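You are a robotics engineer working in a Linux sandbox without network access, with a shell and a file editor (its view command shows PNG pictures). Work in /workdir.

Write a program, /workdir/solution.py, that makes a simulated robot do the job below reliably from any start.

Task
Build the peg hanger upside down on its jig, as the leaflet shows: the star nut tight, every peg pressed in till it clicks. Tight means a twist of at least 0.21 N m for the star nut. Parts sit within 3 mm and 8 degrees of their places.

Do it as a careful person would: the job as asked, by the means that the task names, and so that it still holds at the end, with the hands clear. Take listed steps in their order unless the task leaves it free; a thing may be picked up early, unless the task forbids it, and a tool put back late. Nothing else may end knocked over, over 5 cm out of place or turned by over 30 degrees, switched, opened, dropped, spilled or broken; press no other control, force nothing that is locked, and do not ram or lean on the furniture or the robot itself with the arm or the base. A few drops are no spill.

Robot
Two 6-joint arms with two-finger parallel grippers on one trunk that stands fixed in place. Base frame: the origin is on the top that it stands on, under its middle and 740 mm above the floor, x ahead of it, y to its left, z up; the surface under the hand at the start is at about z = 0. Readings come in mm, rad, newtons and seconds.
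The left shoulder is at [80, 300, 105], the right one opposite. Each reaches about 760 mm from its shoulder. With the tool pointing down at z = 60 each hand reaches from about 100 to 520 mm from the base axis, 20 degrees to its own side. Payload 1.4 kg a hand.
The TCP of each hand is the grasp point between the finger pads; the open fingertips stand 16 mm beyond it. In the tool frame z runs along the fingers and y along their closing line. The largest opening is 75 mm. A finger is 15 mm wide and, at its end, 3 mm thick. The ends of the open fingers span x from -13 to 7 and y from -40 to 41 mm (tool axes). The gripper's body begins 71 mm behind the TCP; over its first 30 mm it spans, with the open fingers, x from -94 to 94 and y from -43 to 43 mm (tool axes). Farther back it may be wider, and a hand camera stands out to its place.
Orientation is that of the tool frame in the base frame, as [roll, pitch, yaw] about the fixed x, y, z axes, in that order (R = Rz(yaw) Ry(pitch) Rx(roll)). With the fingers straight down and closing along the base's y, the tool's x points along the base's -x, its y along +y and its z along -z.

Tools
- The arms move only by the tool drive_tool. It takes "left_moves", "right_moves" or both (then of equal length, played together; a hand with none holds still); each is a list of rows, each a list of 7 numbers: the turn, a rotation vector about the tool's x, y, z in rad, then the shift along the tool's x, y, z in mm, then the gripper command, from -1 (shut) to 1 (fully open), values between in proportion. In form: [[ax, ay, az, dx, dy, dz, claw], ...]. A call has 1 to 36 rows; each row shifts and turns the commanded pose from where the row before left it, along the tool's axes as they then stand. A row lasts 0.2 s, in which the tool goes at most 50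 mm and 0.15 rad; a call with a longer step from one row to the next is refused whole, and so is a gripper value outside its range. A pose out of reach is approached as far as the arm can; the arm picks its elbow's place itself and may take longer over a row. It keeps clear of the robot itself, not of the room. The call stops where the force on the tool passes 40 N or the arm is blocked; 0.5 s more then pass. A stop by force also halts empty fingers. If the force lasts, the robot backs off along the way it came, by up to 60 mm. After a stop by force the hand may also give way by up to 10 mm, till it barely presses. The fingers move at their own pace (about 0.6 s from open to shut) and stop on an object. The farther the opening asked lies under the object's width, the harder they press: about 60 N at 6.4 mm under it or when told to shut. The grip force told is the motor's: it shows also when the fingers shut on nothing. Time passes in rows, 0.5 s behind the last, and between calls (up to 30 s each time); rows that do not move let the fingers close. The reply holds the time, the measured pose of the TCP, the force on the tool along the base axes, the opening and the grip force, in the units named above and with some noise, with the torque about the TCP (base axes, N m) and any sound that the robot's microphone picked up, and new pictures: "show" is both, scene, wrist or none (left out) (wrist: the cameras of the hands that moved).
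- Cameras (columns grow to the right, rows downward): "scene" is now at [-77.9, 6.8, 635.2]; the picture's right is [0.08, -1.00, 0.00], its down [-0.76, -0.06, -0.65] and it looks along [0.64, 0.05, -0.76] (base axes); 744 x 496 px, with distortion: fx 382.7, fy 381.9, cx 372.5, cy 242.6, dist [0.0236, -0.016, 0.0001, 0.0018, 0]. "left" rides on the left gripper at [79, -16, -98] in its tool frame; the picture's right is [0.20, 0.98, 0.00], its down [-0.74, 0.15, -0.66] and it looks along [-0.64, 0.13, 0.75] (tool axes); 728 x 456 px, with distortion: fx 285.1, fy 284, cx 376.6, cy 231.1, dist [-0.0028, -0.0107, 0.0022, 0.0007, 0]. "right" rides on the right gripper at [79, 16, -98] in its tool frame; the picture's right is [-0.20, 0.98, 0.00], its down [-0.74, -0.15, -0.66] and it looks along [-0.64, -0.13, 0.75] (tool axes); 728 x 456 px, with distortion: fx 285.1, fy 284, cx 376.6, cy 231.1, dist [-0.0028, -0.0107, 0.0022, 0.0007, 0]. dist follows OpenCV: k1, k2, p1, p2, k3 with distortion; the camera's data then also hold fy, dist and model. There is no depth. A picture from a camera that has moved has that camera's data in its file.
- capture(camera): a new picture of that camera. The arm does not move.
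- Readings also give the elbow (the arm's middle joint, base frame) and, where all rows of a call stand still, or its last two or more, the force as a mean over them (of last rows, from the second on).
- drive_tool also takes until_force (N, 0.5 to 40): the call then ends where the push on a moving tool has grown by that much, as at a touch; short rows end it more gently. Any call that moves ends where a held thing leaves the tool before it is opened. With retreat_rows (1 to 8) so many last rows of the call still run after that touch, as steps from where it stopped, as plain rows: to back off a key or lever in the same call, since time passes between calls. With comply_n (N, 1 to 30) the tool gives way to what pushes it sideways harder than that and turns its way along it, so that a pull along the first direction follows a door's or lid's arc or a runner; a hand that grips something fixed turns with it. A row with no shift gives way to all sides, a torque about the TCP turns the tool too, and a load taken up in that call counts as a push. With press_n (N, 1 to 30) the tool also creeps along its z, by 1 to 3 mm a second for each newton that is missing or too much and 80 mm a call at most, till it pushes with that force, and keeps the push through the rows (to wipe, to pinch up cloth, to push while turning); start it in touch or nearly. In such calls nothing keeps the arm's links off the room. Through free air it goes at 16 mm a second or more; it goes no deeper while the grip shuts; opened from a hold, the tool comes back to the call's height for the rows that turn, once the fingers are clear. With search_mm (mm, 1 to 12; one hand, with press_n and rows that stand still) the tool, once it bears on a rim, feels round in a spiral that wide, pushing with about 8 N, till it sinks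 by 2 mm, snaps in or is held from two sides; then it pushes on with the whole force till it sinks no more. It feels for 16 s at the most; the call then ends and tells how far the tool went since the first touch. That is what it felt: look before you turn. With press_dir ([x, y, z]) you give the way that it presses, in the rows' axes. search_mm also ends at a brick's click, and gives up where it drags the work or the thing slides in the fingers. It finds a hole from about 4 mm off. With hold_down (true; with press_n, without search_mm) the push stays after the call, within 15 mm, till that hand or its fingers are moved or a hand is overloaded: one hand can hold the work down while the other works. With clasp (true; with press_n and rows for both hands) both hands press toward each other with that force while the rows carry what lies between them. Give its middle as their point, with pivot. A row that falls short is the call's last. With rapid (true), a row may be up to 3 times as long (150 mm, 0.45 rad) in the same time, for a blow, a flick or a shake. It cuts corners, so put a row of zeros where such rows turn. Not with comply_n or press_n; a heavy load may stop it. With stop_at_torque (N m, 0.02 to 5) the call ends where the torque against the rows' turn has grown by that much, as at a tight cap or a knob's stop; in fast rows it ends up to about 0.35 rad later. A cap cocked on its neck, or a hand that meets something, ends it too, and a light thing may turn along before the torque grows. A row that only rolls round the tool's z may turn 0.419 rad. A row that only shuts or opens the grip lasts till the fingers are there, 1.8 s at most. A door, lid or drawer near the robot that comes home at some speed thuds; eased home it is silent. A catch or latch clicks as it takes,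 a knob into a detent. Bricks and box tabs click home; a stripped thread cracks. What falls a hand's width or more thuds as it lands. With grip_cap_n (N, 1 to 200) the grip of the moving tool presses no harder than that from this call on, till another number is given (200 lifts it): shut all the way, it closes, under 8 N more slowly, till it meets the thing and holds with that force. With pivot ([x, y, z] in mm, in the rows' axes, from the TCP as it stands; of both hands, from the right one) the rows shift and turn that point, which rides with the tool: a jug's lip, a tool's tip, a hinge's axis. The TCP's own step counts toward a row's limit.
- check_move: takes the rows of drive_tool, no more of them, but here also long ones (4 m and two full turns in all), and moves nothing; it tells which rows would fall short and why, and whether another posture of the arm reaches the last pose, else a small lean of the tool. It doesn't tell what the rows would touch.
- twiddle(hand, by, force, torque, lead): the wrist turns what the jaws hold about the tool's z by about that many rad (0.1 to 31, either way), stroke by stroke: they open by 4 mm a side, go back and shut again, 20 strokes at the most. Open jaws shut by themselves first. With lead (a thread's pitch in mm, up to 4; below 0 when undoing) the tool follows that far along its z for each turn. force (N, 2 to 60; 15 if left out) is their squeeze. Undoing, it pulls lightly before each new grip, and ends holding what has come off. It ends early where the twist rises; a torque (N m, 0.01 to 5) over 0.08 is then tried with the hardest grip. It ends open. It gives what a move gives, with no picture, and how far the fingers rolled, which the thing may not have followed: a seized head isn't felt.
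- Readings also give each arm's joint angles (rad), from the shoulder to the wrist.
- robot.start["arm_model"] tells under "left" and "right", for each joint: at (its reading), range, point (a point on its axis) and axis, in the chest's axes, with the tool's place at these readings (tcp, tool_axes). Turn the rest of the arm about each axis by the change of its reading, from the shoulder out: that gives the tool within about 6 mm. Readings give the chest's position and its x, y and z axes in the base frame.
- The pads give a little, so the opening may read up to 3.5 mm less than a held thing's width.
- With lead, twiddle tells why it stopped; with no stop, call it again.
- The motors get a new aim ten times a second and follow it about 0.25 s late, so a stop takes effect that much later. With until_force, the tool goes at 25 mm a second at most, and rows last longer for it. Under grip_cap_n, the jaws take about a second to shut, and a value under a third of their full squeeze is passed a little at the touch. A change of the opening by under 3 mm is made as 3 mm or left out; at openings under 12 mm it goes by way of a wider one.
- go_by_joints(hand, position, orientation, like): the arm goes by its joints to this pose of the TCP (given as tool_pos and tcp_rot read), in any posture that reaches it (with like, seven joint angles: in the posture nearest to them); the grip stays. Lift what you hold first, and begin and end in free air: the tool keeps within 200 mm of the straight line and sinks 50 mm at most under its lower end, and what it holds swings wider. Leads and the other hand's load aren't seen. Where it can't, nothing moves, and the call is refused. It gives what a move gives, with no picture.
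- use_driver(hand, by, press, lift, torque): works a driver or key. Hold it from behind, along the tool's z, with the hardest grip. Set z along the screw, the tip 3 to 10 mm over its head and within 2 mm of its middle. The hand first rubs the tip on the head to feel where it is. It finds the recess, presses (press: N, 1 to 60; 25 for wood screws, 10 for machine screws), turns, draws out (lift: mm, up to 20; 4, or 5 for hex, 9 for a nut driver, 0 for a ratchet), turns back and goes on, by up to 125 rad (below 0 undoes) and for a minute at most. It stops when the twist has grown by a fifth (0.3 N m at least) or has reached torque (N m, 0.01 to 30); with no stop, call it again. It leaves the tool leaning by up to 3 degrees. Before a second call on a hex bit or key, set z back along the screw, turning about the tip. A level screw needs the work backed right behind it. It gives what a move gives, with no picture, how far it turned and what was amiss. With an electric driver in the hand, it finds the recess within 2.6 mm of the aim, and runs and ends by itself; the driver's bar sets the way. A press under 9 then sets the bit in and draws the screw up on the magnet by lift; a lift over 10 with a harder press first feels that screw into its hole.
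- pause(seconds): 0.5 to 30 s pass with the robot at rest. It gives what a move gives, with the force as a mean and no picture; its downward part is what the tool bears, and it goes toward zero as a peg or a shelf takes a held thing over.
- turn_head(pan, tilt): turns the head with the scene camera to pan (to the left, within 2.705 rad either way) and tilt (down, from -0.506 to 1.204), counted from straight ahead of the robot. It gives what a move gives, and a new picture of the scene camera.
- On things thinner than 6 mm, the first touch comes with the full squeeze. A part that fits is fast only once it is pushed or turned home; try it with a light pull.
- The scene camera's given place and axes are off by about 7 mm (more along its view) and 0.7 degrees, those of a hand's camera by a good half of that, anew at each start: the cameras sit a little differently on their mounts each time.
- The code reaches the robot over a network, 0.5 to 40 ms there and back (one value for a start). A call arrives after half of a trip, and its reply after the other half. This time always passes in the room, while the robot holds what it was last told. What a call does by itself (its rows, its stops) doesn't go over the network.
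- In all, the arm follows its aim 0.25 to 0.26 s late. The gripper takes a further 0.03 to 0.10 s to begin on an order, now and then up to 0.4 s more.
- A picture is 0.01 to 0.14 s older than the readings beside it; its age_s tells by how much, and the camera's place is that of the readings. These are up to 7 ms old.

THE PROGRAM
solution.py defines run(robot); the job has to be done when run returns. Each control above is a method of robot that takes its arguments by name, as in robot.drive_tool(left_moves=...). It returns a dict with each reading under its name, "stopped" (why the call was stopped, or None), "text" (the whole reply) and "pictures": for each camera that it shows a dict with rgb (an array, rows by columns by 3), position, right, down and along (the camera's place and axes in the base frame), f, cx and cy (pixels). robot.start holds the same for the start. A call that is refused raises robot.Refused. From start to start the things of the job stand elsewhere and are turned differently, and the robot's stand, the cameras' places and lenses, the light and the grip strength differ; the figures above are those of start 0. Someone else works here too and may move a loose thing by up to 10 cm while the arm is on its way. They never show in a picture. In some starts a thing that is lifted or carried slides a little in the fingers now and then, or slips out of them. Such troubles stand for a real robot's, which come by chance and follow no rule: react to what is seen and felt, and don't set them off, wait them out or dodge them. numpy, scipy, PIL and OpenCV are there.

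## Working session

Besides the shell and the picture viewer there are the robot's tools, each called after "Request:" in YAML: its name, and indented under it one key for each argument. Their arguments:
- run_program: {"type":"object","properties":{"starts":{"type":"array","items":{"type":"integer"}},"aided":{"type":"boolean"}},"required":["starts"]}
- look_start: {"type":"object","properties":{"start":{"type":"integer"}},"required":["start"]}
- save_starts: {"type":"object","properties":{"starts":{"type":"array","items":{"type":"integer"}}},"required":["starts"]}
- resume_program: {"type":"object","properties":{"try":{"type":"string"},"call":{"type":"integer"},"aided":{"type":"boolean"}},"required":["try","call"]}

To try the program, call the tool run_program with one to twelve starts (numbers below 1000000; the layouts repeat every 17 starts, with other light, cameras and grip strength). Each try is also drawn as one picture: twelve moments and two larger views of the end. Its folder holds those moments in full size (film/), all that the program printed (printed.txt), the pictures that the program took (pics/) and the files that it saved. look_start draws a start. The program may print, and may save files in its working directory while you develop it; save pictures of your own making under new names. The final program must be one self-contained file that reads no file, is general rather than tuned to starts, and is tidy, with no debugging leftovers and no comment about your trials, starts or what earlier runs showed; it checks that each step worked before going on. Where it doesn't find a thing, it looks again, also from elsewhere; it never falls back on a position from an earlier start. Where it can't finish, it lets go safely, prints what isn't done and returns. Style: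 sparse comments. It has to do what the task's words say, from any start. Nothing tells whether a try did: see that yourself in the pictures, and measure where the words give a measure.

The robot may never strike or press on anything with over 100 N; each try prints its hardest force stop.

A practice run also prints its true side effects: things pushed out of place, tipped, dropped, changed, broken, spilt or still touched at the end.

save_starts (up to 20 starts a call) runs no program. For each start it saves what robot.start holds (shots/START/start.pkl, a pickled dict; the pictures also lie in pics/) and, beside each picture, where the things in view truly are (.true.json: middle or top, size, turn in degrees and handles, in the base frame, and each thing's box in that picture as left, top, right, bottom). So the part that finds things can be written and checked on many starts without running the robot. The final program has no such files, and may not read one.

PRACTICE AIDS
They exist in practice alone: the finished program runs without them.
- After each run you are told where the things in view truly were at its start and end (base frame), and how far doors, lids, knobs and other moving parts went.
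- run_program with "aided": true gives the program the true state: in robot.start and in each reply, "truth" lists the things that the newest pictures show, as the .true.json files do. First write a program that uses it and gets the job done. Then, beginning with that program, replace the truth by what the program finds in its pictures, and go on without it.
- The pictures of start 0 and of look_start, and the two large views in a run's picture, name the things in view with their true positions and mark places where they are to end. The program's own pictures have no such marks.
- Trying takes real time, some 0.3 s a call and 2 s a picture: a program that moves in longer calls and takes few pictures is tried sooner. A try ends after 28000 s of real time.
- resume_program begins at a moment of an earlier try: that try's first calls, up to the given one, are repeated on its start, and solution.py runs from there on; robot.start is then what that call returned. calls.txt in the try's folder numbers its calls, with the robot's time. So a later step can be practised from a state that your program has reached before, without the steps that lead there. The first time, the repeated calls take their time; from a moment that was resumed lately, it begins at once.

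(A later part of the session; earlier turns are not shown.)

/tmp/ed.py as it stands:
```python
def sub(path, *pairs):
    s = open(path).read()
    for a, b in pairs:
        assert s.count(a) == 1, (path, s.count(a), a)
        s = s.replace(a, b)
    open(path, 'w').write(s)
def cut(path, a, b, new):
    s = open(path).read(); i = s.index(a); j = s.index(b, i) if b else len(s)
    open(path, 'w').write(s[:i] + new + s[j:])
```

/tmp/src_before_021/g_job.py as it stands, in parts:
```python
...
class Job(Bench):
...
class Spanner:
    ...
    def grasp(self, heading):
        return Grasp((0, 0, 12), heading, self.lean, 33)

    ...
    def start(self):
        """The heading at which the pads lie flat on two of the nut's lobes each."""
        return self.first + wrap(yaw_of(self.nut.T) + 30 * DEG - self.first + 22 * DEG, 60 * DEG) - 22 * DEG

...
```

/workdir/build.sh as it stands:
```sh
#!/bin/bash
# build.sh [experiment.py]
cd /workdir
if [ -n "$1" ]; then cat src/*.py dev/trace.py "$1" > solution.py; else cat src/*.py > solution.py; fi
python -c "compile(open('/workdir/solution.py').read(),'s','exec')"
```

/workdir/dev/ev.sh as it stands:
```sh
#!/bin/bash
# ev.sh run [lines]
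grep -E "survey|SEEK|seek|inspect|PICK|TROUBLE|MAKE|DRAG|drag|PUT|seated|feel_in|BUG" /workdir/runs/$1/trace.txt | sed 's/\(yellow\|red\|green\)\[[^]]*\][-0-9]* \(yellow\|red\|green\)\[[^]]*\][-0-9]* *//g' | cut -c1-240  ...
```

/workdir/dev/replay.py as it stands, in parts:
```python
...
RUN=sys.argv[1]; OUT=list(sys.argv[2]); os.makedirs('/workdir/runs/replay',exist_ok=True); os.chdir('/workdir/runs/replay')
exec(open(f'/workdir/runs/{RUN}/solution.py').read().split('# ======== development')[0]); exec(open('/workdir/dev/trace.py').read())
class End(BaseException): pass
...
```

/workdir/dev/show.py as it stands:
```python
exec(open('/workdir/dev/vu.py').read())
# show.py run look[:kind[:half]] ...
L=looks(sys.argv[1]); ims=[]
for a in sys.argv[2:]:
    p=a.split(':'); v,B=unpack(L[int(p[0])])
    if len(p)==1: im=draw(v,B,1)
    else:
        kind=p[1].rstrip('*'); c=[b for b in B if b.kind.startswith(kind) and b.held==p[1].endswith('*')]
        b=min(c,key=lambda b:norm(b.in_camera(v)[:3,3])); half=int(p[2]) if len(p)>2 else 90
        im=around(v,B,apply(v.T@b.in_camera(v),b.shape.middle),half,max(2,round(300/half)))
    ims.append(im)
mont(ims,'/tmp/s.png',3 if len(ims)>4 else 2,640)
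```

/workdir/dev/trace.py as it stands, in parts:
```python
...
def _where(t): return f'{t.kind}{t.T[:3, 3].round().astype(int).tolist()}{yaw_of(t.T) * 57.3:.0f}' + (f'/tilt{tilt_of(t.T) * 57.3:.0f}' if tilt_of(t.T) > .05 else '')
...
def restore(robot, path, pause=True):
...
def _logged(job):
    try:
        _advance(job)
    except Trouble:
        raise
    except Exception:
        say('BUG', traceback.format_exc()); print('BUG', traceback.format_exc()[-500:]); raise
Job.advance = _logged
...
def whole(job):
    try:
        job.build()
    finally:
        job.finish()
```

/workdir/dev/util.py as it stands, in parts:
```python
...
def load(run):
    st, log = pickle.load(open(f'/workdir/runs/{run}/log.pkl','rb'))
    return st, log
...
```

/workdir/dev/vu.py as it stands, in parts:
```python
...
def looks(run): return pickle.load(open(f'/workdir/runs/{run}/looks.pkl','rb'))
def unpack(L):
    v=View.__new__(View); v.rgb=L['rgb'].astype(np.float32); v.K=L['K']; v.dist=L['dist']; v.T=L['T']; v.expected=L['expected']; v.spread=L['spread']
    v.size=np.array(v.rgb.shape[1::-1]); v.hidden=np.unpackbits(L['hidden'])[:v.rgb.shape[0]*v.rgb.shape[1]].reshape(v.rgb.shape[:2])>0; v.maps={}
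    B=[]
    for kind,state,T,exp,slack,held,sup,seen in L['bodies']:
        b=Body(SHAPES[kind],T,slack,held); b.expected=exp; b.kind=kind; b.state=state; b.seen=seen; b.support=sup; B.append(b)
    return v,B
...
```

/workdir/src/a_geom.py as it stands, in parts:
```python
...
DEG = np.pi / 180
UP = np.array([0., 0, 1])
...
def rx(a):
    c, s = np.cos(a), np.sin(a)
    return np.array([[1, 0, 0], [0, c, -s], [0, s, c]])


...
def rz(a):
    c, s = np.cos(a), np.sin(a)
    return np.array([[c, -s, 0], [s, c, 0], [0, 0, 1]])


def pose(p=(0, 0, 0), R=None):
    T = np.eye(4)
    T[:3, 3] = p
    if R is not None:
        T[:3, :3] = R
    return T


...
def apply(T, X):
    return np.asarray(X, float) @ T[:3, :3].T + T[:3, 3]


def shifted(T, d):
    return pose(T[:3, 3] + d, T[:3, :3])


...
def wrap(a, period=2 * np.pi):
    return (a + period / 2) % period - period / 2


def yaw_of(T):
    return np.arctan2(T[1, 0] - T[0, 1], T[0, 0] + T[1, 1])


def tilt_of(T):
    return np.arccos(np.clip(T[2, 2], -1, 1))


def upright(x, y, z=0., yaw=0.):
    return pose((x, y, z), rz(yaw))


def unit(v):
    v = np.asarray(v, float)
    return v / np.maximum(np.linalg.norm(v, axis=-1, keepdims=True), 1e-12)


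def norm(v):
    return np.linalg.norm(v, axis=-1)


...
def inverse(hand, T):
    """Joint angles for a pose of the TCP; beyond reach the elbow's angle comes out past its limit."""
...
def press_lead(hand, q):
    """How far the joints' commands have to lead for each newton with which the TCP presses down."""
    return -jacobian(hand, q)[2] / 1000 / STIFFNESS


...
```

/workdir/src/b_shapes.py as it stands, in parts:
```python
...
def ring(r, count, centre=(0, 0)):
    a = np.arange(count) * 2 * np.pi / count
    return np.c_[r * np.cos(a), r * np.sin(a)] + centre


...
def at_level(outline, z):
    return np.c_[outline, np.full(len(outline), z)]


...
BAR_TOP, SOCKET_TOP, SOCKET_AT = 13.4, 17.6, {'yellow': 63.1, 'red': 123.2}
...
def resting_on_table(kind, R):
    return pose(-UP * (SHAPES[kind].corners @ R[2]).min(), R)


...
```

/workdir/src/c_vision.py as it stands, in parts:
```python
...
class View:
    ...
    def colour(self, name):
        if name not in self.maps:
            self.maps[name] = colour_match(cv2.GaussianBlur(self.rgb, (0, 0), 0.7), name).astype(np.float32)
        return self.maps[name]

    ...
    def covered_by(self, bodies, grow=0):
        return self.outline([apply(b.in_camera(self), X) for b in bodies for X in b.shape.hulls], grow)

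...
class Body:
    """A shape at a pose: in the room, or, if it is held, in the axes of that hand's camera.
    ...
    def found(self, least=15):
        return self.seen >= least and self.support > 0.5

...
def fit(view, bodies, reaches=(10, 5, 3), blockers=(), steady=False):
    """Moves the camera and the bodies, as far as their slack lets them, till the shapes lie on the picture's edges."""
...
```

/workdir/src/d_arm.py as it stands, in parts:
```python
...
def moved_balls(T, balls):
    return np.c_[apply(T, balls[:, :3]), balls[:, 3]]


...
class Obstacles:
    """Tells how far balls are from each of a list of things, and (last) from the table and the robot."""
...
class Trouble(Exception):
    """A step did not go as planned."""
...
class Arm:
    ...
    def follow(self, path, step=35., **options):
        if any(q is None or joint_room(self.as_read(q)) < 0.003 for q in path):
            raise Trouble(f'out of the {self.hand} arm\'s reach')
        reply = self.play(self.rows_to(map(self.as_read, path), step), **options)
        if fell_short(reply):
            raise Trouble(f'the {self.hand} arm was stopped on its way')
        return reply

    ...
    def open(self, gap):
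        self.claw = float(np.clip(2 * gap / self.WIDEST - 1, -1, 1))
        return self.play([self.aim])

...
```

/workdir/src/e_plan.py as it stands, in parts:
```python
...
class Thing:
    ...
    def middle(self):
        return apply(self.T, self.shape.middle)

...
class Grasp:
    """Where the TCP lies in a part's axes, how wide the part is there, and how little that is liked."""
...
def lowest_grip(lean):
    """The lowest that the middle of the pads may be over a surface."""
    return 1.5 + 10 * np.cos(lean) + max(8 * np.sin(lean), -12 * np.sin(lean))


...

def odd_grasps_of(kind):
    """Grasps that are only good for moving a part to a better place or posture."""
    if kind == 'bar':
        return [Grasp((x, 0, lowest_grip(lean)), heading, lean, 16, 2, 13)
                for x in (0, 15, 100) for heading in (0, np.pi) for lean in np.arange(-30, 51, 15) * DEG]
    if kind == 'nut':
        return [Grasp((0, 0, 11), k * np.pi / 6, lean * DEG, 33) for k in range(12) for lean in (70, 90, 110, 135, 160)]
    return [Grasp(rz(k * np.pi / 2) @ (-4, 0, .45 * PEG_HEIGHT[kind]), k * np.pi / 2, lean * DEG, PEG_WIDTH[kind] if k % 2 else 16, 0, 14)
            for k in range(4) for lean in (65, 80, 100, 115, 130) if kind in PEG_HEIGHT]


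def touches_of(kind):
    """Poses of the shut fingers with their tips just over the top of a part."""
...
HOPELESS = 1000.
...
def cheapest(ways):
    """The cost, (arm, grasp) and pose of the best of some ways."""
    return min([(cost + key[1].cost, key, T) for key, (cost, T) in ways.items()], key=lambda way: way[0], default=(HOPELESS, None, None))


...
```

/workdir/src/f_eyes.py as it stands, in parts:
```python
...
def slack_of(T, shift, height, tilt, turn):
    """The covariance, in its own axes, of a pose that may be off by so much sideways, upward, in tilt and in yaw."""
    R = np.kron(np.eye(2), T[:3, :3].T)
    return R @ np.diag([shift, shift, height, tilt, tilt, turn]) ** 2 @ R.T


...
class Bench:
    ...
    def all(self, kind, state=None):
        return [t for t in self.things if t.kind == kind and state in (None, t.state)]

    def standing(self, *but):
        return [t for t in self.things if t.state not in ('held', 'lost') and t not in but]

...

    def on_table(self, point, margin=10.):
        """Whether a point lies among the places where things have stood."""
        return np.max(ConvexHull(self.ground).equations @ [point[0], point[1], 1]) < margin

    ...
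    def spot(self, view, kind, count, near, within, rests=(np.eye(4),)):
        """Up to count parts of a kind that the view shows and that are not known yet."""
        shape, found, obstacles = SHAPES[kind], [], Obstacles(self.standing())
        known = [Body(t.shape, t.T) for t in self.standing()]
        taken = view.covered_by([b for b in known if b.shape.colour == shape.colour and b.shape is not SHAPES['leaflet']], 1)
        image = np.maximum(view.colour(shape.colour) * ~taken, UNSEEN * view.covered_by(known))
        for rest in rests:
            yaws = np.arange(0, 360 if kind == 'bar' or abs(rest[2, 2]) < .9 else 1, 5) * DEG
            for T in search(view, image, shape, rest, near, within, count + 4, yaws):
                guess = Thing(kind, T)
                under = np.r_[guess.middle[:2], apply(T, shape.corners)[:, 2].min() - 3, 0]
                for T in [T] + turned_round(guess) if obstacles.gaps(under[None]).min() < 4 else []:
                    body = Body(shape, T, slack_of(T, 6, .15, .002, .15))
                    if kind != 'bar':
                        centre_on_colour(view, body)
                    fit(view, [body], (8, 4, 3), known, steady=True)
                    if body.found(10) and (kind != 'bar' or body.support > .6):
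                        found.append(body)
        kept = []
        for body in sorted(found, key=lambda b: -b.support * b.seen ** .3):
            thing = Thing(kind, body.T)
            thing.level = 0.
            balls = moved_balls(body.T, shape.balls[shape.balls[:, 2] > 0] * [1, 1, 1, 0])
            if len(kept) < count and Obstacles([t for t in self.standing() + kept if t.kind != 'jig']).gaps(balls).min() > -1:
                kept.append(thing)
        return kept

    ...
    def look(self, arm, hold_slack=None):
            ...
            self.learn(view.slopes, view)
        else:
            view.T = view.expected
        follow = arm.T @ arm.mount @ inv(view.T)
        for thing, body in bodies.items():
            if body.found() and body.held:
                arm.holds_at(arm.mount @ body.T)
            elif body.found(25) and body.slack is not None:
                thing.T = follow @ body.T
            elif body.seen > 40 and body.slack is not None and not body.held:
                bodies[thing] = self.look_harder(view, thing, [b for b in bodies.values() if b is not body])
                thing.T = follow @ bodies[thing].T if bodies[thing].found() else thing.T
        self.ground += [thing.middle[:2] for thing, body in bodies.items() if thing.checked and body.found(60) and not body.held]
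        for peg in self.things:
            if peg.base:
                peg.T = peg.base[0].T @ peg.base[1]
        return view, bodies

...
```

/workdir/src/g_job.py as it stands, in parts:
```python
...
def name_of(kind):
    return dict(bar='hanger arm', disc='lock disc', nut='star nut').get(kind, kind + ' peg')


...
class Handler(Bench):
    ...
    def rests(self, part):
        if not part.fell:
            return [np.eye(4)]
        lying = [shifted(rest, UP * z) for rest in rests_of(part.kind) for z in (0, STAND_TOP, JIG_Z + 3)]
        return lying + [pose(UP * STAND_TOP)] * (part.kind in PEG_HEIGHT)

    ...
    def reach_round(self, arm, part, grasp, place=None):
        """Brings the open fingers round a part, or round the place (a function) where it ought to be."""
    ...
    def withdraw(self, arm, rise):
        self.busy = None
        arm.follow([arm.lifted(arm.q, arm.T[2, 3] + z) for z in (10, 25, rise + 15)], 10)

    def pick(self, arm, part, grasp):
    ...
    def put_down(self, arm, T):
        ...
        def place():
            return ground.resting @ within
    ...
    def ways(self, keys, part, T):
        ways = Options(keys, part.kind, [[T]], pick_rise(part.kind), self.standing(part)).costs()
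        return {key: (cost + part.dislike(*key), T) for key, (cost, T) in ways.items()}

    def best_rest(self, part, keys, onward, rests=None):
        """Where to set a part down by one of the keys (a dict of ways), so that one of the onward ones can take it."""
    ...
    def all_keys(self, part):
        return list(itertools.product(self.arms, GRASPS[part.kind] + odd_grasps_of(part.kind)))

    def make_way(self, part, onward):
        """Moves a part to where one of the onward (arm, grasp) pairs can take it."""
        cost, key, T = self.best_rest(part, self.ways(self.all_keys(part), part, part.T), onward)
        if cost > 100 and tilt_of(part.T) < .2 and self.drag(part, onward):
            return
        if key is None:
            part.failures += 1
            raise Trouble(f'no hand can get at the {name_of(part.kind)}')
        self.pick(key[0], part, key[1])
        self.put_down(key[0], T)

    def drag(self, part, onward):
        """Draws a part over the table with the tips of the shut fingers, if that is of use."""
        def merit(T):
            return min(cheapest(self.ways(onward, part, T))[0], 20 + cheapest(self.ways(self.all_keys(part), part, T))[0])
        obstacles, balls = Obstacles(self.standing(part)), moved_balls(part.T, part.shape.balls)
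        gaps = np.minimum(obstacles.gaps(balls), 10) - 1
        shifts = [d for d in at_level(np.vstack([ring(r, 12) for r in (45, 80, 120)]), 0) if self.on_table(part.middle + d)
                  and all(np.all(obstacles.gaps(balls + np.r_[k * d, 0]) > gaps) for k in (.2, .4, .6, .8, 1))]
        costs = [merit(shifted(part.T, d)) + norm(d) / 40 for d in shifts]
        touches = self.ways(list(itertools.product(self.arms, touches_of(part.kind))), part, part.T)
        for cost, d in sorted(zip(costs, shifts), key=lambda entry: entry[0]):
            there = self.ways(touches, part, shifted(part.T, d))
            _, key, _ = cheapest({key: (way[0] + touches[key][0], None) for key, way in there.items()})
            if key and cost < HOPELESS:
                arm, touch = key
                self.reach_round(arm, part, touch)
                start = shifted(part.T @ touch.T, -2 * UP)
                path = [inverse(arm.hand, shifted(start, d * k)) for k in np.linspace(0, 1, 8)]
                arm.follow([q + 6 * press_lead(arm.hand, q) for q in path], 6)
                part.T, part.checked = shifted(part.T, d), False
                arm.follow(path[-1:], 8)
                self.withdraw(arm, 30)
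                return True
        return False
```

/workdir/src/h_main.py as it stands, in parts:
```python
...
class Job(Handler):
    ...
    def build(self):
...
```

View /tmp/s.png

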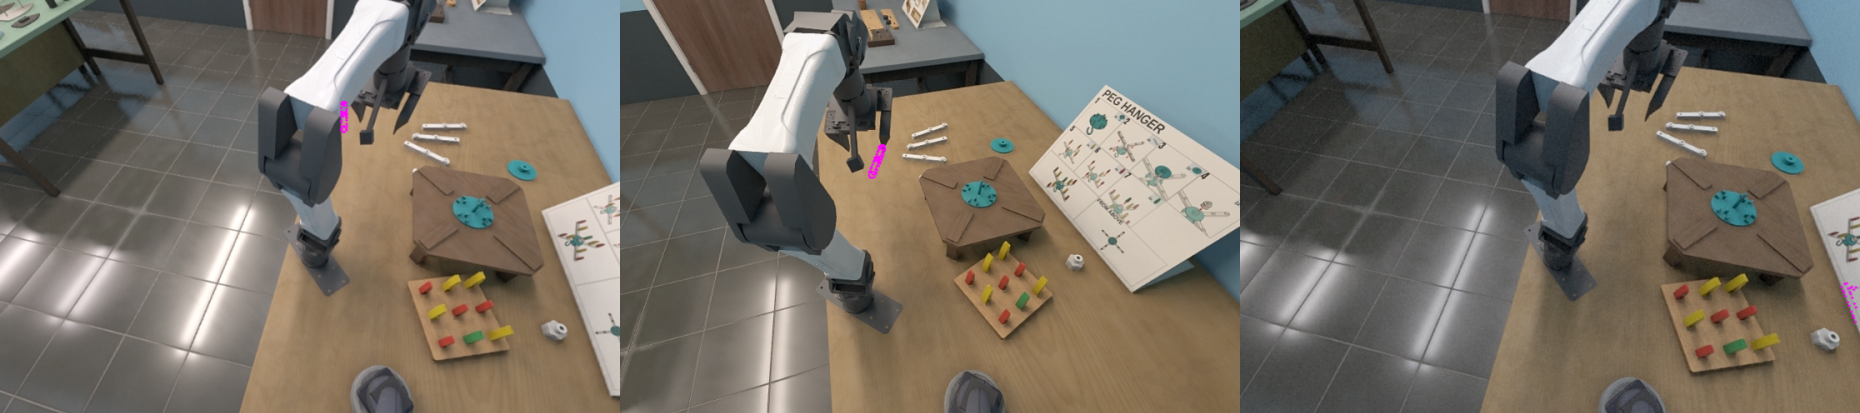

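```bash
cd /workdir && cat > /tmp/e5.py <<'E'
exec(open('/tmp/ed.py').read())
sub('src/f_eyes.py', ("""if body.found(10) and (kind != 'bar' or body.support > .6):""", """if body.found(10) and (kind != 'bar' or body.support > .6 and body.seen > 30):"""))
sub('src/e_plan.py', ("""        return [Grasp((x, 0, lowest_grip(lean)), heading, lean, 16, 2, 13)
                for x in (0, 15, 100) for heading in (0, np.pi) for lean in np.arange(-30, 51, 15) * DEG]
""", """        return [leaning_aside(Grasp((x, 0, lowest_grip(lean)), heading, lean, 16, 2 + abs(side) / 3, 13), side * DEG)
                for x in (0, 15, 40, 100) for heading in (0, np.pi) for lean in np.arange(-30, 51, 15) * DEG
                for side in (0, 12, -12, 24, -24)]
"""), ('''def odd_grasps_of(kind):''', '''def leaning_aside(grasp, angle):
    """Turns a grasp about the length of the bar, which lets the hand reach farther."""
    grasp.T = pose(UP * (BAR_TOP / 2 + 10 * abs(angle)), rx(angle)) @ shifted(grasp.T, -UP * BAR_TOP / 2)
    return grasp


def odd_grasps_of(kind):'''))
cut('src/g_job.py', "    def make_way(self", None, '''    def make_way(self, part, onward):
        """Moves a part to where one of the onward (arm, grasp) pairs can take it."""
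        cost, key, T = self.best_rest(part, self.ways(self.all_keys(part), part, part.T), onward)
        if cost > 100 and tilt_of(part.T) < .2 and self.drag(part, onward):
            return
        if cost > 100 and tilt_of(part.T) > 1 and part.kind == 'bar' and self.roll_over(part):
            return
        if key is None:
            part.failures += 1
            raise Trouble(f'no hand can get at the {name_of(part.kind)}')
        self.pick(key[0], part, key[1])
        self.put_down(key[0], T)

    def drag(self, part, onward):
        """Draws a part over the table, if that is of use. A bar tips over unless it is drawn lengthwise."""
        def merit(T):
            return min(cheapest(self.ways(onward, part, T))[0], 20 + cheapest(self.ways(self.all_keys(part), part, T))[0])
        obstacles, balls = Obstacles(self.standing(part)), moved_balls(part.T, part.shape.balls)
        gaps = np.minimum(obstacles.gaps(balls), 10) - 1
        shifts = at_level(np.vstack([ring(r, 2 if part.kind == 'bar' else 12) for r in (45, 80, 120)]), 0) @ rz(yaw_of(part.T)).T
        shifts = [d for d in shifts if self.on_table(part.middle + d)
                  and all(np.all(obstacles.gaps(balls + np.r_[k * d, 0]) > gaps) for k in (.2, .4, .6, .8, 1))]
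        costs = [merit(shifted(part.T, d)) + norm(d) / 40 for d in shifts]
        return any(self.rub(part, lambda: part.T, shifts[k]) for k in np.argsort(costs) if costs[k] < HOPELESS)

    def roll_over(self, bar):
        """Tips a bar that lies on its side or its back onto its next face."""
        def as_if_upright():
            return upright(*apply(bar.T, UP * BAR_TOP / 2) - UP * (BAR_TOP / 2 - 1), yaw_of(bar.T))
        return self.rub(bar, as_if_upright, 24 * unit((-bar.T[:3, 2] if tilt_of(bar.T) < 2.3 else bar.T[:3, 1]) * [1, 1, 0]))

    def rub(self, part, place, shift):
        """Presses the tips of the shut fingers on a part at a place (a function) and moves them; tells whether a hand could."""
        touches = self.ways(list(itertools.product(self.arms, touches_of(part.kind))), part, place())
        there = self.ways(touches, part, shifted(place(), shift))
        _, key, _ = cheapest({key: (way[0] + touches[key][0], None) for key, way in there.items()})
        if key is None:
            return False
        arm, touch = key
        self.reach_round(arm, part, touch, place)
        path = [inverse(arm.hand, shifted(place() @ touch.T, shift * k - 2 * UP)) for k in np.r_[0, 0, 0, np.linspace(0, 1, 8)]]
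        arm.follow([q + 6 * press_lead(arm.hand, q) for q in path], 6)
        part.T, part.checked = shifted(part.T, shift), False
        arm.follow(path[-1:], 8)
        self.withdraw(arm, 30)
        return True
''')
sub('src/f_eyes.py', ("""        self.ground += [thing.middle[:2] for thing, body in bodies.items() if thing.checked and body.found(60) and not body.held]
""", ""), ("""                thing.T = follow @ body.T
            elif body.seen > 40""", """                thing.T = follow @ body.T
                self.ground += list(moved_balls(thing.T, thing.shape.balls)[::11, :2]) * thing.checked
            elif body.seen > 40"""))
E
python /tmp/e5.py; grep -n "def yaw_of" -A3 src/a_geom.py; grep -n "def tilt_of" -A3 src/a_geom.py; grep -n "checked" src/*.py | cut -c1-150
```

```text
87:def yaw_of(T):
88-    return np.arctan2(T[1, 0] - T[0, 1], T[0, 0] + T[1, 1])
89-
90-
91:def tilt_of(T):
92-    return np.arccos(np.clip(T[2, 2], -1, 1))
93-
94-
src/e_plan.py:10:        self.checked = self.fell = False
src/f_eyes.py:158:                known = [t for t in self.standing() if t.state == 'placed' or t.checked or t.kind in ('hub', 'jig')]
src/f_eyes.py:221:                thing.T, thing.state, thing.checked = move @ thing.T, 'loose', False
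src/f_eyes.py:333:            if thing.state == 'loose' and not thing.checked:
src/f_eyes.py:350:                self.ground += list(moved_balls(thing.T, thing.shape.balls)[::11, :2]) * thing.checked
src/f_eyes.py:370:        thing.checked = trials[0].found(60) and (thing.kind in ('disc', 'nut', 'stand') or lead > 0.03)
src/g_job.py:68:            if part.checked:
src/g_job.py:71:        part.checked, part.state = found, 'loose' if found else 'lost'
src/g_job.py:103:                    part.T, part.level, part.state, part.checked = found.T, found.level, 'loose', False
src/g_job.py:152:            part.checked = False
src/g_job.py:307:        part.T, part.level, part.fell, part.checked = place(), T[2, 3], tilt_of(T) > .2, False
src/g_job.py:368:        part.T, part.checked = shifted(part.T, shift), False
src/h_main.py:139:            if (not part.checked or self.doubled(part)) and not self.inspect(part) and part.in_stand:
src/h_main.py:151:        if to_move.checked or self.inspect(to_move):
```

```bash
cd /workdir && cat > /tmp/e6.py <<'E'
exec(open('/tmp/ed.py').read())
sub('src/g_job.py', ("- UP * (BAR_TOP / 2 - 1), yaw_of(bar.T))", "- UP * (BAR_TOP / 2 - 1), np.arctan2(*bar.T[1::-1, 0]))"))
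sub('src/f_eyes.py', ("def on_table(self, point, margin=10.)", "def on_table(self, point, margin=5.)"))
E
python /tmp/e6.py; cat > dev/resume.sh <<'E'
#!/bin/bash
# resume.sh 'glob of checkpoints' 'kinds'
cat > /workdir/dev/resume.py <<EOF
_left = Job.left_to_do
if '$2': Job.left_to_do = lambda s: [x for x in _left(s) if x in '$2']
def experiment(robot):
    import glob
    here = np.r_[robot.start['left_tool_pos'], robot.start['right_tool_pos']]
    best = min(sorted(glob.glob('/workdir/runs/$1')), key=lambda f: (lambda r: norm(np.r_[r['left_tool_pos'], r['right_tool_pos']] - here))(pickle.load(open(f, 'rb'))['reply']))
    print(best)
    job = restore(robot, best[len('/workdir/runs/'):])
    for t in job.things: t.failures = 0
    whole(job)
EOF
/workdir/build.sh dev/resume.py
E
chmod +x dev/resume.sh; dev/resume.sh '040_*/cp_*.pkl' 'bar disc'; ls runs/040_start169/cp* runs/040_start186/cp* | xargs -n1 basename | tr '\n' ' '; sed -n 166,170p runs/040_start169/calls.txt | cut -c1-100
```

```text
cp_0000_bar.pkl cp_0028_bar.pkl cp_0051_bar.pkl cp_0064_bar_held.pkl cp_0065_bar.pkl cp_0077_bar.pkl cp_0094_bar_held.pkl cp_0133_bar.pkl cp_0146_bar_held.pkl cp_0168_bar.pkl cp_0180_bar.pkl cp_0209_bar.pkl cp_0212_bar.pkl cp_0289_bar.pkl cp_0305_bar.pkl cp_0306_end.pkl cp_0000_bar.pkl cp_0035_bar.pkl cp_0080_bar.pkl cp_0092_bar_held.pkl cp_0114_bar.pkl cp_0129_bar_held.pkl cp_0147_bar.pkl cp_0165_bar_held.pkl cp_0185_bar.pkl cp_0203_bar.pkl cp_0307_bar.pkl cp_0343_bar.pkl cp_0344_end.pkl 166 219.9 s drive_tool
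167 221.8 s drive_tool
168 221.8 s capture
169 225.7 s drive_tool
170 230.1 s drive_tool
```

Request:
resume_program:
  try: "040_start169"
  call: 168

```text
start 169: the program ran to its end; ended at 263 s after 43 calls; force stops 0; side effects: none; picture: runs/041_start169/film.png
truly, at the start (base frame, mm): hanger arm middle [481.0, 301.0, 9.0], turned -68.0 degrees; hanger arm middle [542.0, 402.0, 9.0], turned -70.0 degrees; hanger arm middle [618.0, 433.0, 9.0], turned 140.0 degrees; hanger arm middle [687.0, 460.0, 9.0], turned -32.0 degrees; lock disc middle [739.0, 201.0, 9.0], turned -132.0 degrees; large yellow peg middle [186.0, 49.0, 43.0], turned -115.0 degrees; small red peg middle [208.0, 96.0, 34.0], turned -115.0 degrees; large yellow peg middle [255.0, 74.0, 43.0], turned -115.0 degrees; small red peg middle [164.0, 2.0, 34.0], turned -115.0 degrees; large yellow peg middle [302.0, 52.0, 43.0], turned -115.0 degrees; small red peg middle [233.0, 27.0, 34.0], turned -115.0 degrees; large yellow peg middle [258.0, -42.0, 43.0], turned -115.0 degrees; small red peg middle [280.0, 5.0, 34.0], turned -115.0 degrees; star nut middle [379.0, -105.0, 17.0], turned -131.0 degrees; green peg middle [211.0, -20.0, 39.0], turned -115.0 degrees; leaflet middle [579.0, -139.0, 133.0], turned -132.0 degrees
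truly, at the end (base frame, mm): hanger arm middle [403.0, 74.0, 102.0], turned -91.0 degrees; hanger arm middle [509.0, 365.0, 8.0], turned -18.0 degrees; hanger arm middle [315.0, 164.0, 102.0], turned 179.0 degrees; hanger arm middle [687.0, 460.0, 9.0], turned -32.0 degrees; lock disc middle [739.0, 201.0, 9.0], turned -132.0 degrees; large yellow peg middle [186.0, 49.0, 43.0], turned -115.0 degrees; small red peg middle [208.0, 96.0, 34.0], turned -115.0 degrees; large yellow peg middle [255.0, 74.0, 43.0], turned -115.0 degrees; small red peg middle [164.0, 2.0, 34.0], turned -115.0 degrees; large yellow peg middle [302.0, 52.0, 43.0], turned -115.0 degrees; small red peg middle [233.0, 27.0, 34.0], turned -115.0 degrees; large yellow peg middle [258.0, -42.0, 43.0], turned -115.0 degrees; small red peg middle [280.0, 5.0, 34.0], turned -115.0 degrees; star nut middle [379.0, -105.0, 17.0], turned -131.0 degrees; green peg middle [211.0, -20.0, 39.0], turned -115.0 degrees; hanger hub middle [404.0, 163.0, 72.0], turned -90.0 degrees
~~^~~~~~~~~~~~~~~
TypeError: can't multiply sequence by non-int of type 'numpy.bool'

Trying again: can't multiply sequence by non-int of type 'numpy.bool'
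BUG          ~~~~~~~~~~~~~~~~~~~~~^^^^^
  File "solution.py", line 1685, in hand_search_view
    view, _ = self.look(arm)
              ~~~~~~~~~^^^^^
  File "solution.py", line 2460, in g
    r = f(self, *a, **k)
  File "solution.py", line 1631, in look
    self.ground += list(moved_balls(thing.T, thing.shape.balls)[::11, :2]) * thing.checked
                   ~~~~~~~~~~~~~~~~~~~~~~~~~~~~~~~~~~~~~~~~~~~~~~~~~~~~~~~~^~~~~~~~~~~~~~~
TypeError: can't multiply sequence by non-int of type 'numpy.bool'

Trying again: can't multiply sequence by non-int of type 'numpy.bool'
BUG          ~~~~~~~~~~~~~~~~~~~~~^^^^^
  File "solution.py", line 1685, in hand_search_view
    view, _ = self.look(arm)
              ~~~~~~~~~^^^^^
  File "solution.py", line 2460, in g
    r = f(self, *a, **k)
  File "solution.py", line 1631, in look
    self.ground += list(moved_balls(thing.T, thing.shape.balls)[::11, :2]) * thing.checked
                   ~~~~~~~~~~~~~~~~~~~~~~~~~~~~~~~~~~~~~~~~~~~~~~~~~~~~~~~~^~~~~~~~~~~~~~~
TypeError: can't multiply sequence by non-int of type 'numpy.bool'

Trying again: can't multiply sequence by non-int of type 'numpy.bool'
BUG          ~~~~~~~~~~~~~~~~~~~~~^^^^^
  File "solution.py", line 1685, in hand_search_view
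    view, _ = self.look(arm)
              ~~~~~~~~~^^^^^
  File "solution.py", line 2460, in g
    r = f(self, *a, **k)
  File "solution.py", line 1631, in look
    self.ground += list(moved_balls(thing.T, thing.shape.balls)[::11, :2]) * thing.checked
                   ~~~~~~~~~~~~~~~~~~~~~~~~~~~~~~~~~~~~~~~~~~~~~~~~~~~~~~~~^~~~~~~~~~~~~~~
TypeError: can't multiply sequence by non-int of type 'numpy.bool'

Trying again: can't multiply sequence by non-int of type 'numpy.bool'
BUG          ~~~~~~~~~~~~~~~~~~~~~^^^^^
  File "solution.py", line 1685, in hand_search_view
    view, _ = self.look(arm)
              ~~~~~~~~~^^^^^
  File "solution.py", line 2460, in g
    r = f(self, *a, **k)
  File "solution.py", line 1631, in look
    self.ground += list(moved_balls(thing.T, thing.shape.balls)[::11, :2]) * thing.checked
                   ~~~~~~~~~~~~~~~~~~~~~~~~~~~~~~~~~~~~~~~~~~~~~~~~~~~~~~~~^~~~~~~~~~~~~~~
TypeError: can't multiply sequence by non-int of type 'numpy.bool'

Trying again: can't multiply sequence by non-int of type 'numpy.bool'
Not done: hanger arm, hanger arm, lock disc
```

```bash
cd /workdir && cat > /tmp/e7.py <<'E'
exec(open('/tmp/ed.py').read())
sub('src/f_eyes.py', ("""                self.ground += list(moved_balls(thing.T, thing.shape.balls)[::11, :2]) * thing.checked
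""", """                if thing.checked:
                    self.ground.extend(moved_balls(thing.T, thing.shape.balls)[::11, :2])
"""))
sub('dev/trace.py', ("print('BUG', traceback.format_exc()[-500:]); raise", "print('BUG', traceback.format_exc()[-500:]); raise SystemExit"))
E
python /tmp/e7.py; grep -nE "\] \* [(a-z]" src/*.py | grep -vE "DEG|np\.(sin|cos|pi)" | cut -c1-190; dev/resume.sh '040_*/cp_*.pkl' 'bar disc'
```

```text
src/c_vision.py:86:                size = r * self.K[0, 0] * norm(X) / X[2] ** 2
src/c_vision.py:171:    line = uv[:, None] + steps[:, None] * n[:, None]
src/c_vision.py:196:    w = c['like'] * np.exp(-0.5 * (miss / sigma) ** 2)
src/c_vision.py:199:    g = c['n'] * view.K[0, 0] / X[:, 2:]
src/d_arm.py:257:        return [inverse(self.hand, pose(start[:3, 3] + (goal - start)[:3, 3] * k, blend(start, goal, k)[:3, :3]))
src/e_plan.py:205:        z, aside = top + dice.uniform(0, 150), dice.normal(0, .2, (2, 6)) * [1, .5, .5, .5, 1, 2] * dice.uniform(0, 1, (2, 1))
src/g_job.py:42:        return lying + [pose(UP * STAND_TOP)] * (part.kind in PEG_HEIGHT)
src/g_job.py:183:        for hold, slip, reaches in itertools.product(holds, slips, [(10, 5, 3)] + [(24, 12, 6, 3)] * is_bar):
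src/h_main.py:369:            steps += [kind] * (count - len(self.all(kind, 'placed'))) + ['tighten'] * (kind == 'nut' and not self.tight)
src/h_main.py:370:        return steps + ['square'] * (not self.squared)
```

Request:
resume_program:
  try: "040_start169"
  call: 168

```text
start 169: the program ran to its end; ended at 906 s after 526 calls; force stops 0; side effects: none; picture: runs/042_start169/film.png
truly, at the start (base frame, mm): hanger arm middle [481.0, 301.0, 9.0], turned -68.0 degrees; hanger arm middle [542.0, 402.0, 9.0], turned -70.0 degrees; hanger arm middle [618.0, 433.0, 9.0], turned 140.0 degrees; hanger arm middle [687.0, 460.0, 9.0], turned -32.0 degrees; lock disc middle [739.0, 201.0, 9.0], turned -132.0 degrees; large yellow peg middle [186.0, 49.0, 43.0], turned -115.0 degrees; small red peg middle [208.0, 96.0, 34.0], turned -115.0 degrees; large yellow peg middle [255.0, 74.0, 43.0], turned -115.0 degrees; small red peg middle [164.0, 2.0, 34.0], turned -115.0 degrees; large yellow peg middle [302.0, 52.0, 43.0], turned -115.0 degrees; small red peg middle [233.0, 27.0, 34.0], turned -115.0 degrees; large yellow peg middle [258.0, -42.0, 43.0], turned -115.0 degrees; small red peg middle [280.0, 5.0, 34.0], turned -115.0 degrees; star nut middle [379.0, -105.0, 17.0], turned -131.0 degrees; green peg middle [211.0, -20.0, 39.0], turned -115.0 degrees; leaflet middle [579.0, -139.0, 133.0], turned -132.0 degrees
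truly, at the end (base frame, mm): hanger arm middle [403.0, 74.0, 102.0], turned -91.0 degrees; hanger arm middle [495.0, 316.0, 8.0], turned -15.0 degrees; hanger arm middle [315.0, 164.0, 102.0], turned 179.0 degrees; hanger arm middle [687.0, 460.0, 9.0], turned -32.0 degrees; lock disc middle [739.0, 201.0, 9.0], turned -132.0 degrees; large yellow peg middle [186.0, 49.0, 43.0], turned -115.0 degrees; small red peg middle [208.0, 96.0, 34.0], turned -115.0 degrees; large yellow peg middle [255.0, 74.0, 43.0], turned -115.0 degrees; small red peg middle [164.0, 2.0, 34.0], turned -115.0 degrees; large yellow peg middle [302.0, 52.0, 43.0], turned -115.0 degrees; small red peg middle [233.0, 27.0, 34.0], turned -115.0 degrees; large yellow peg middle [258.0, -42.0, 43.0], turned -115.0 degrees; small red peg middle [280.0, 5.0, 34.0], turned -115.0 degrees; star nut middle [379.0, -105.0, 17.0], turned -131.0 degrees; green peg middle [211.0, -20.0, 39.0], turned -115.0 degrees; hanger hub middle [404.0, 163.0, 72.0], turned -90.0 degrees
/workdir/runs/040_start169/cp_0168_bar.pkl
Trying again: the hanger arm is not where it was
Trying again: the hanger arm is not where it was
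Not done: hanger arm, hanger arm, lock disc
```

```bash
cd /workdir && dev/ev.sh 042_start169 30; grep -E "look#" runs/042_start169/trace.txt | head -12 | cut -c1-150; python dev/show.py 042_start169 0 1 2 3 4 5
```

```text
[168] MAKE_WAY bar[553, 364, 11]160/tilt89 fell
[184]    . inspect True bar[552, 361, 7]165/tilt89
[184] MAKE_WAY bar[552, 361, 7]165/tilt89 fell
[205]    . inspect True bar[548, 351, 7]161/tilt79
[205] MAKE_WAY bar[548, 351, 7]161/tilt79 fell
[225]    . inspect True bar[425, 374, 4]-16/tilt79
[225] MAKE_WAY bar[425, 374, 4]-16/tilt79 fell
[247]    . inspect True bar[545, 325, 6]162/tilt80
[247] MAKE_WAY bar[545, 325, 6]162/tilt80 fell
[263]    . inspect True bar[538, 311, 11]170/tilt90
[263] MAKE_WAY bar[538, 311, 11]170/tilt90 fell
[289]    . inspect True bar[421, 340, 8]-15/tilt91
[289] MAKE_WAY bar[421, 340, 8]-15/tilt91 fell
[306]    . inspect True bar[417, 353, 10]-13/tilt90
[306] MAKE_WAY bar[417, 353, 10]-13/tilt90 fell
[325]    . inspect True bar[544, 314, 8]167/tilt90
[325] MAKE_WAY bar[544, 314, 8]167/tilt90 fell
[345]    . inspect True bar[541, 316, 9]160/tilt110
[345] MAKE_WAY bar[541, 316, 9]160/tilt110 fell
[367]    . inspect True bar[426, 363, 11]-21/tilt90
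[367] MAKE_WAY bar[426, 363, 11]-21/tilt90 fell
[393]    . inspect True bar[550, 344, 4]154/tilt102
[393] MAKE_WAY bar[550, 344, 4]154/tilt102 fell
[415]    . inspect True bar[442, 402, 10]-22/tilt111
[415] MAKE_WAY bar[442, 402, 10]-22/tilt111 fell
[435]    . inspect True bar[439, 403, 8]-21/tilt89
[435] MAKE_WAY bar[439, 403, 8]-21/tilt89 fell
[455]    . inspect True bar[549, 348, 7]158/tilt78
[455] MAKE_WAY bar[549, 348, 7]158/tilt78 fell
[471]    . inspect True bar[432, 381, 10]-18/tilt104
[171] look#0 l cam [-0.3  0.3 -0.4 -0.1 -0.1 -0.1] ba:0.77/136 di:0.83/74
[173] look#1 l cam [-0.2  0.4  0.2 -0.1  0.0 -0.1] ba:0.77/163 di:0.88/70
[183] look#2 l cam [-0.1 -0.0  0.0  0.0 -0.1 -0.1] di:0.85/58 ba:0.85/110
[184] look#3 l cam [-0.0  0.0 -0.0  0.0 -0.0 -0.0] ba:0.78/164 di:0.85/58 ba:0.84/110
[187] look#4 l cam [-0.8  0.7  0.8 -0.3 -0.1  0.0] ji:0.73/108 ba:0.75/85 di:0.83/46 ba:0.84/99
[189] look#5 l cam [-0.6  0.5  0.6 -0.0  0.2 -0.2] ji:0.67/83 ba:0.78/72 di:0.00/42 ba:0.85/93
[200] look#6 l cam [-0.4 -0.9 -0.1  0.4 -0.0  0.1] di:0.85/22 ba:0.58/98
[201] look#7 l cam [ 0.0 -0.1  0.1  0.0 -0.0  0.0] ba:0.76/174 di:0.86/22 ba:0.61/98
[204] look#8 l cam [ 0.1 -0.5  0.3  0.2  0.1  0.1] di:0.88/26 ba:0.84/99
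[205] look#9 l cam [-0.0 -0.0 -0.0  0.0 -0.0 -0.0] ba:0.71/178 di:0.88/26 ba:0.84/99
[208] look#10 l cam [-0.4  0.1 -1.4  0.1 -0.3 -0.1] ji:0.72/26 ba:0.77/123 ba:0.84/153
[210] look#11 l cam [-0.6 -0.3  0.2  0.0 -0.1 -0.1] ji:0.63/29 ba:0.70/190 ba:0.84/161
```

View /tmp/s.png

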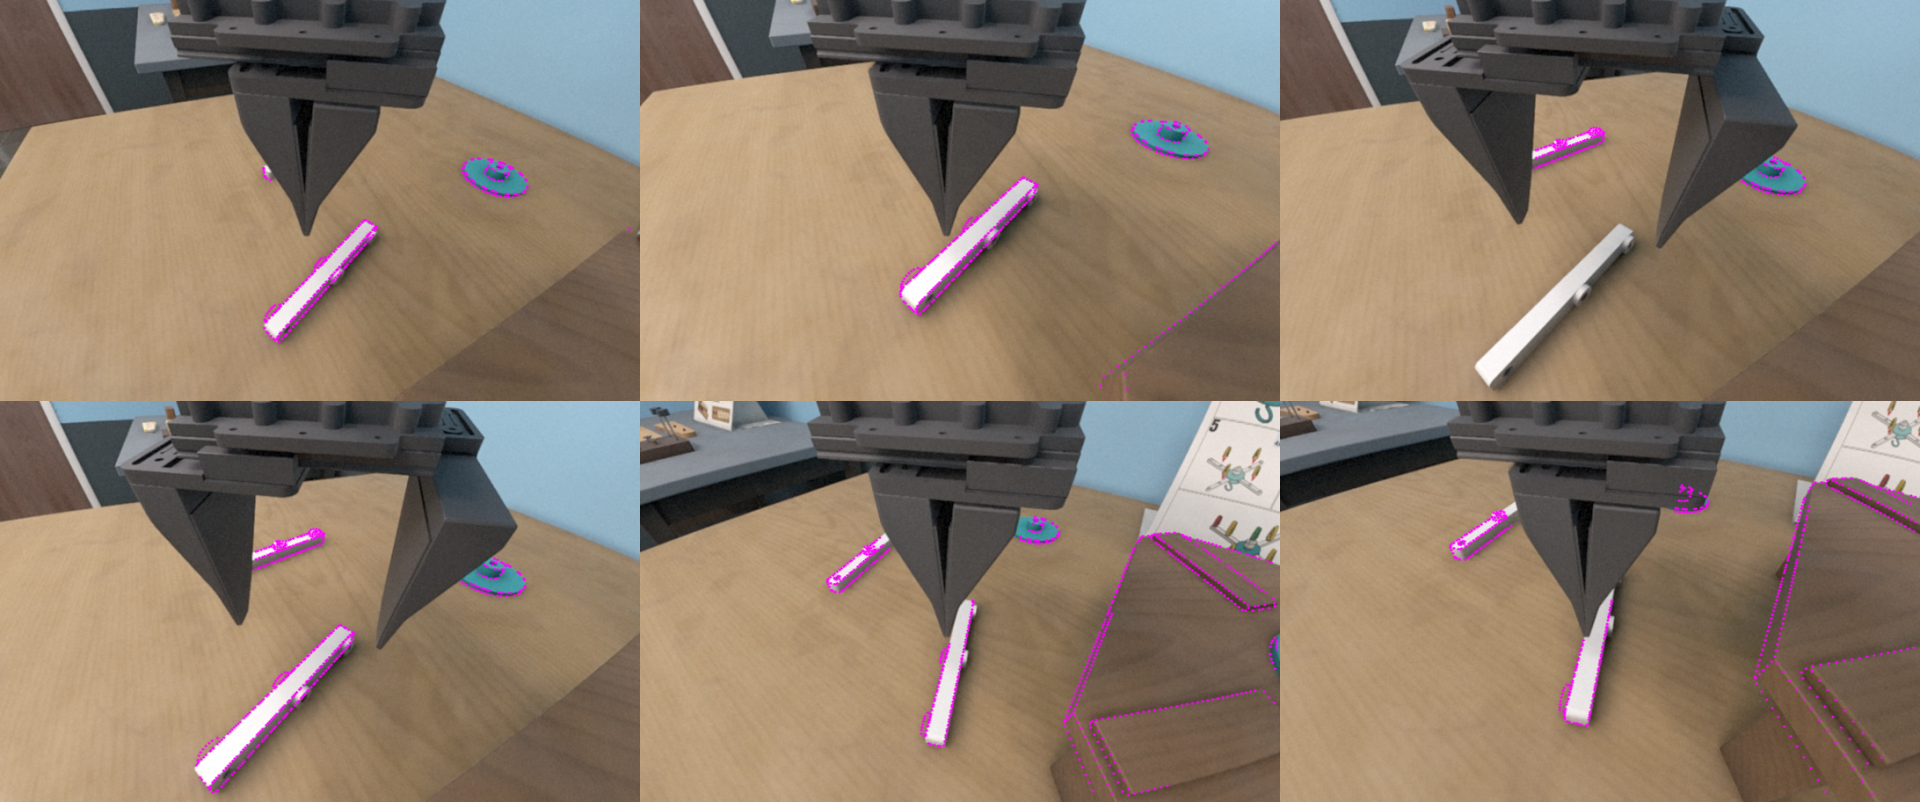

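```bash
cd /workdir && cat > /tmp/id.py <<'E'
exec(open('/workdir/dev/vu.py').read())
L=looks('042_start169')
c=UP*BAR_TOP/2+[62,0,0]
for i in (0,1,3,7,9,10,15,21,27,33,39):
    v,B=unpack(L[i]); bs=[b for b in B if b.kind=='bar' and tilt_of(b.T)>1]
    if not bs: continue
    b=bs[0]; m=apply(b.T,c); yaw=wrap(np.arctan2(b.T[1,0],b.T[0,0]),np.pi); out=[]
    for flip in (0,np.pi):
        for roll in (90,-90,0,180):
            rest=resting_on_table('bar',rx(roll*DEG)); rest=shifted(rest,apply(rest,c)*[-1,-1,0])
            T=upright(*m[:2],0,yaw+flip)@rest
            t=Body(b.shape,T,slack_of(T,6,.15,.002,.15)); fit(v,[t],(14,8,4,3),[k for k in B if k is not b],steady=True)
            ins=v.covered_by([t])&~v.hidden; near=v.covered_by([t],10)&~v.hidden; w=v.colour('white')
            out.append(f'{t.support:.2f}/{t.seen:.0f}/{(w*ins).sum()/np.maximum(w*near,ins).sum():.2f}')
    print(i,*out)
E
python /tmp/id.py
```

```text
0 0.71/197/0.85 0.77/132/0.85 0.45/233/0.86 0.62/123/0.85 0.75/136/0.83 0.65/200/0.82 0.43/237/0.86 0.61/128/0.85
1 0.71/247/0.83 0.77/158/0.84 0.41/271/0.86 0.56/151/0.84 0.75/165/0.83 0.62/247/0.81 0.41/272/0.85 0.57/153/0.84
3 0.70/264/0.83 0.77/166/0.83 0.36/281/0.85 0.56/154/0.82 0.75/169/0.82 0.63/259/0.81 0.38/282/0.83 0.57/157/0.82
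7 0.72/259/0.84 0.74/171/0.83 0.38/293/0.84 0.56/160/0.83 0.74/173/0.82 0.64/256/0.81 0.36/294/0.84 0.54/159/0.82
9 0.70/281/0.74 0.73/180/0.76 0.34/295/0.77 0.39/166/0.76 0.72/179/0.75 0.56/283/0.73 0.32/302/0.76 0.45/171/0.76
10 0.71/230/0.78 0.74/154/0.79 0.38/259/0.81 0.55/141/0.78 0.73/154/0.80 0.63/229/0.77 0.37/262/0.80 0.51/144/0.79
15 0.67/278/0.72 0.70/174/0.74 0.33/297/0.75 0.41/163/0.74 0.68/176/0.74 0.51/282/0.71 0.29/300/0.74 0.38/171/0.73
21 0.72/178/0.60 0.71/122/0.61 0.42/205/0.61 0.42/95/0.59 0.75/116/0.61 0.57/152/0.59 0.41/189/0.61 0.44/89/0.59
27 0.61/71/0.31 0.65/64/0.32 0.51/96/0.31 0.58/39/0.31 0.79/51/0.32 0.56/58/0.31 0.57/78/0.31 0.63/34/0.31
33 0.88/9/0.22 0.42/18/0.22 0.63/24/0.22 0.86/6/0.23 0.87/14/0.22 0.86/8/0.23 0.87/16/0.23 0.86/6/0.24
39 0.68/208/0.88 0.69/154/0.85 0.38/267/0.83 0.52/132/0.84 0.70/157/0.84 0.66/204/0.85 0.35/264/0.84 0.55/128/0.83
```

```bash
cd /workdir && cat > /tmp/id2.py <<'E'
exec(open('/workdir/dev/vu.py').read())
os.chdir('/tmp/w'); exec(open('/workdir/dev/trace.py').read())
job=restore(None,'040_start169/cp_0168_bar.pkl')
part=[b for b in job.all('bar') if b.fell][0]; part.state='lost'
L=looks('042_start169')
for i in (0,1,3,7,9,10,15,21,39,43,47):
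    v,B=unpack(L[i]); bs=[b for b in B if b.kind=='bar' and tilt_of(b.T)>1]
    if not bs: continue
    m=apply(bs[0].T,[62,0,6]); t0=time.time()
    f=job.spot(v,'bar',1,m,50,job.rests(part))
    print(i,[(_where(t),t.T[:3,2].round(1).tolist()) for t in f],round(time.time()-t0,1))
E
python /tmp/id2.py
```

```text
0 [('bar[443, 425, 8]-20/tilt90', [-0.3, -0.9, -0.0])] 0.7
1 [('bar[443, 424, 8]-20/tilt90', [-0.3, -0.9, -0.0])] 0.7
3 [('bar[438, 411, 8]-18/tilt90', [-0.3, -1.0, -0.0])] 0.7
7 [('bar[437, 395, 8]-17/tilt90', [-0.3, -1.0, -0.0])] 0.7
9 [('bar[430, 386, 8]-17/tilt90', [0.3, 1.0, 0.0])] 0.7
10 [('bar[431, 399, 8]-17/tilt90', [-0.3, -1.0, -0.0])] 0.7
15 [('bar[424, 371, 8]-15/tilt90', [0.3, 1.0, 0.0])] 0.7
21 [('bar[423, 356, 8]-14/tilt90', [0.2, 1.0, 0.0])] 0.8
39 [('bar[430, 366, 8]-19/tilt90', [-0.3, -0.9, 0.0])] 0.6
43 [('bar[535, 302, 8]162/tilt90', [0.3, 0.9, -0.0])] 0.8
47 [('bar[534, 302, 8]162/tilt90', [0.3, 0.9, -0.0])] 0.8
```

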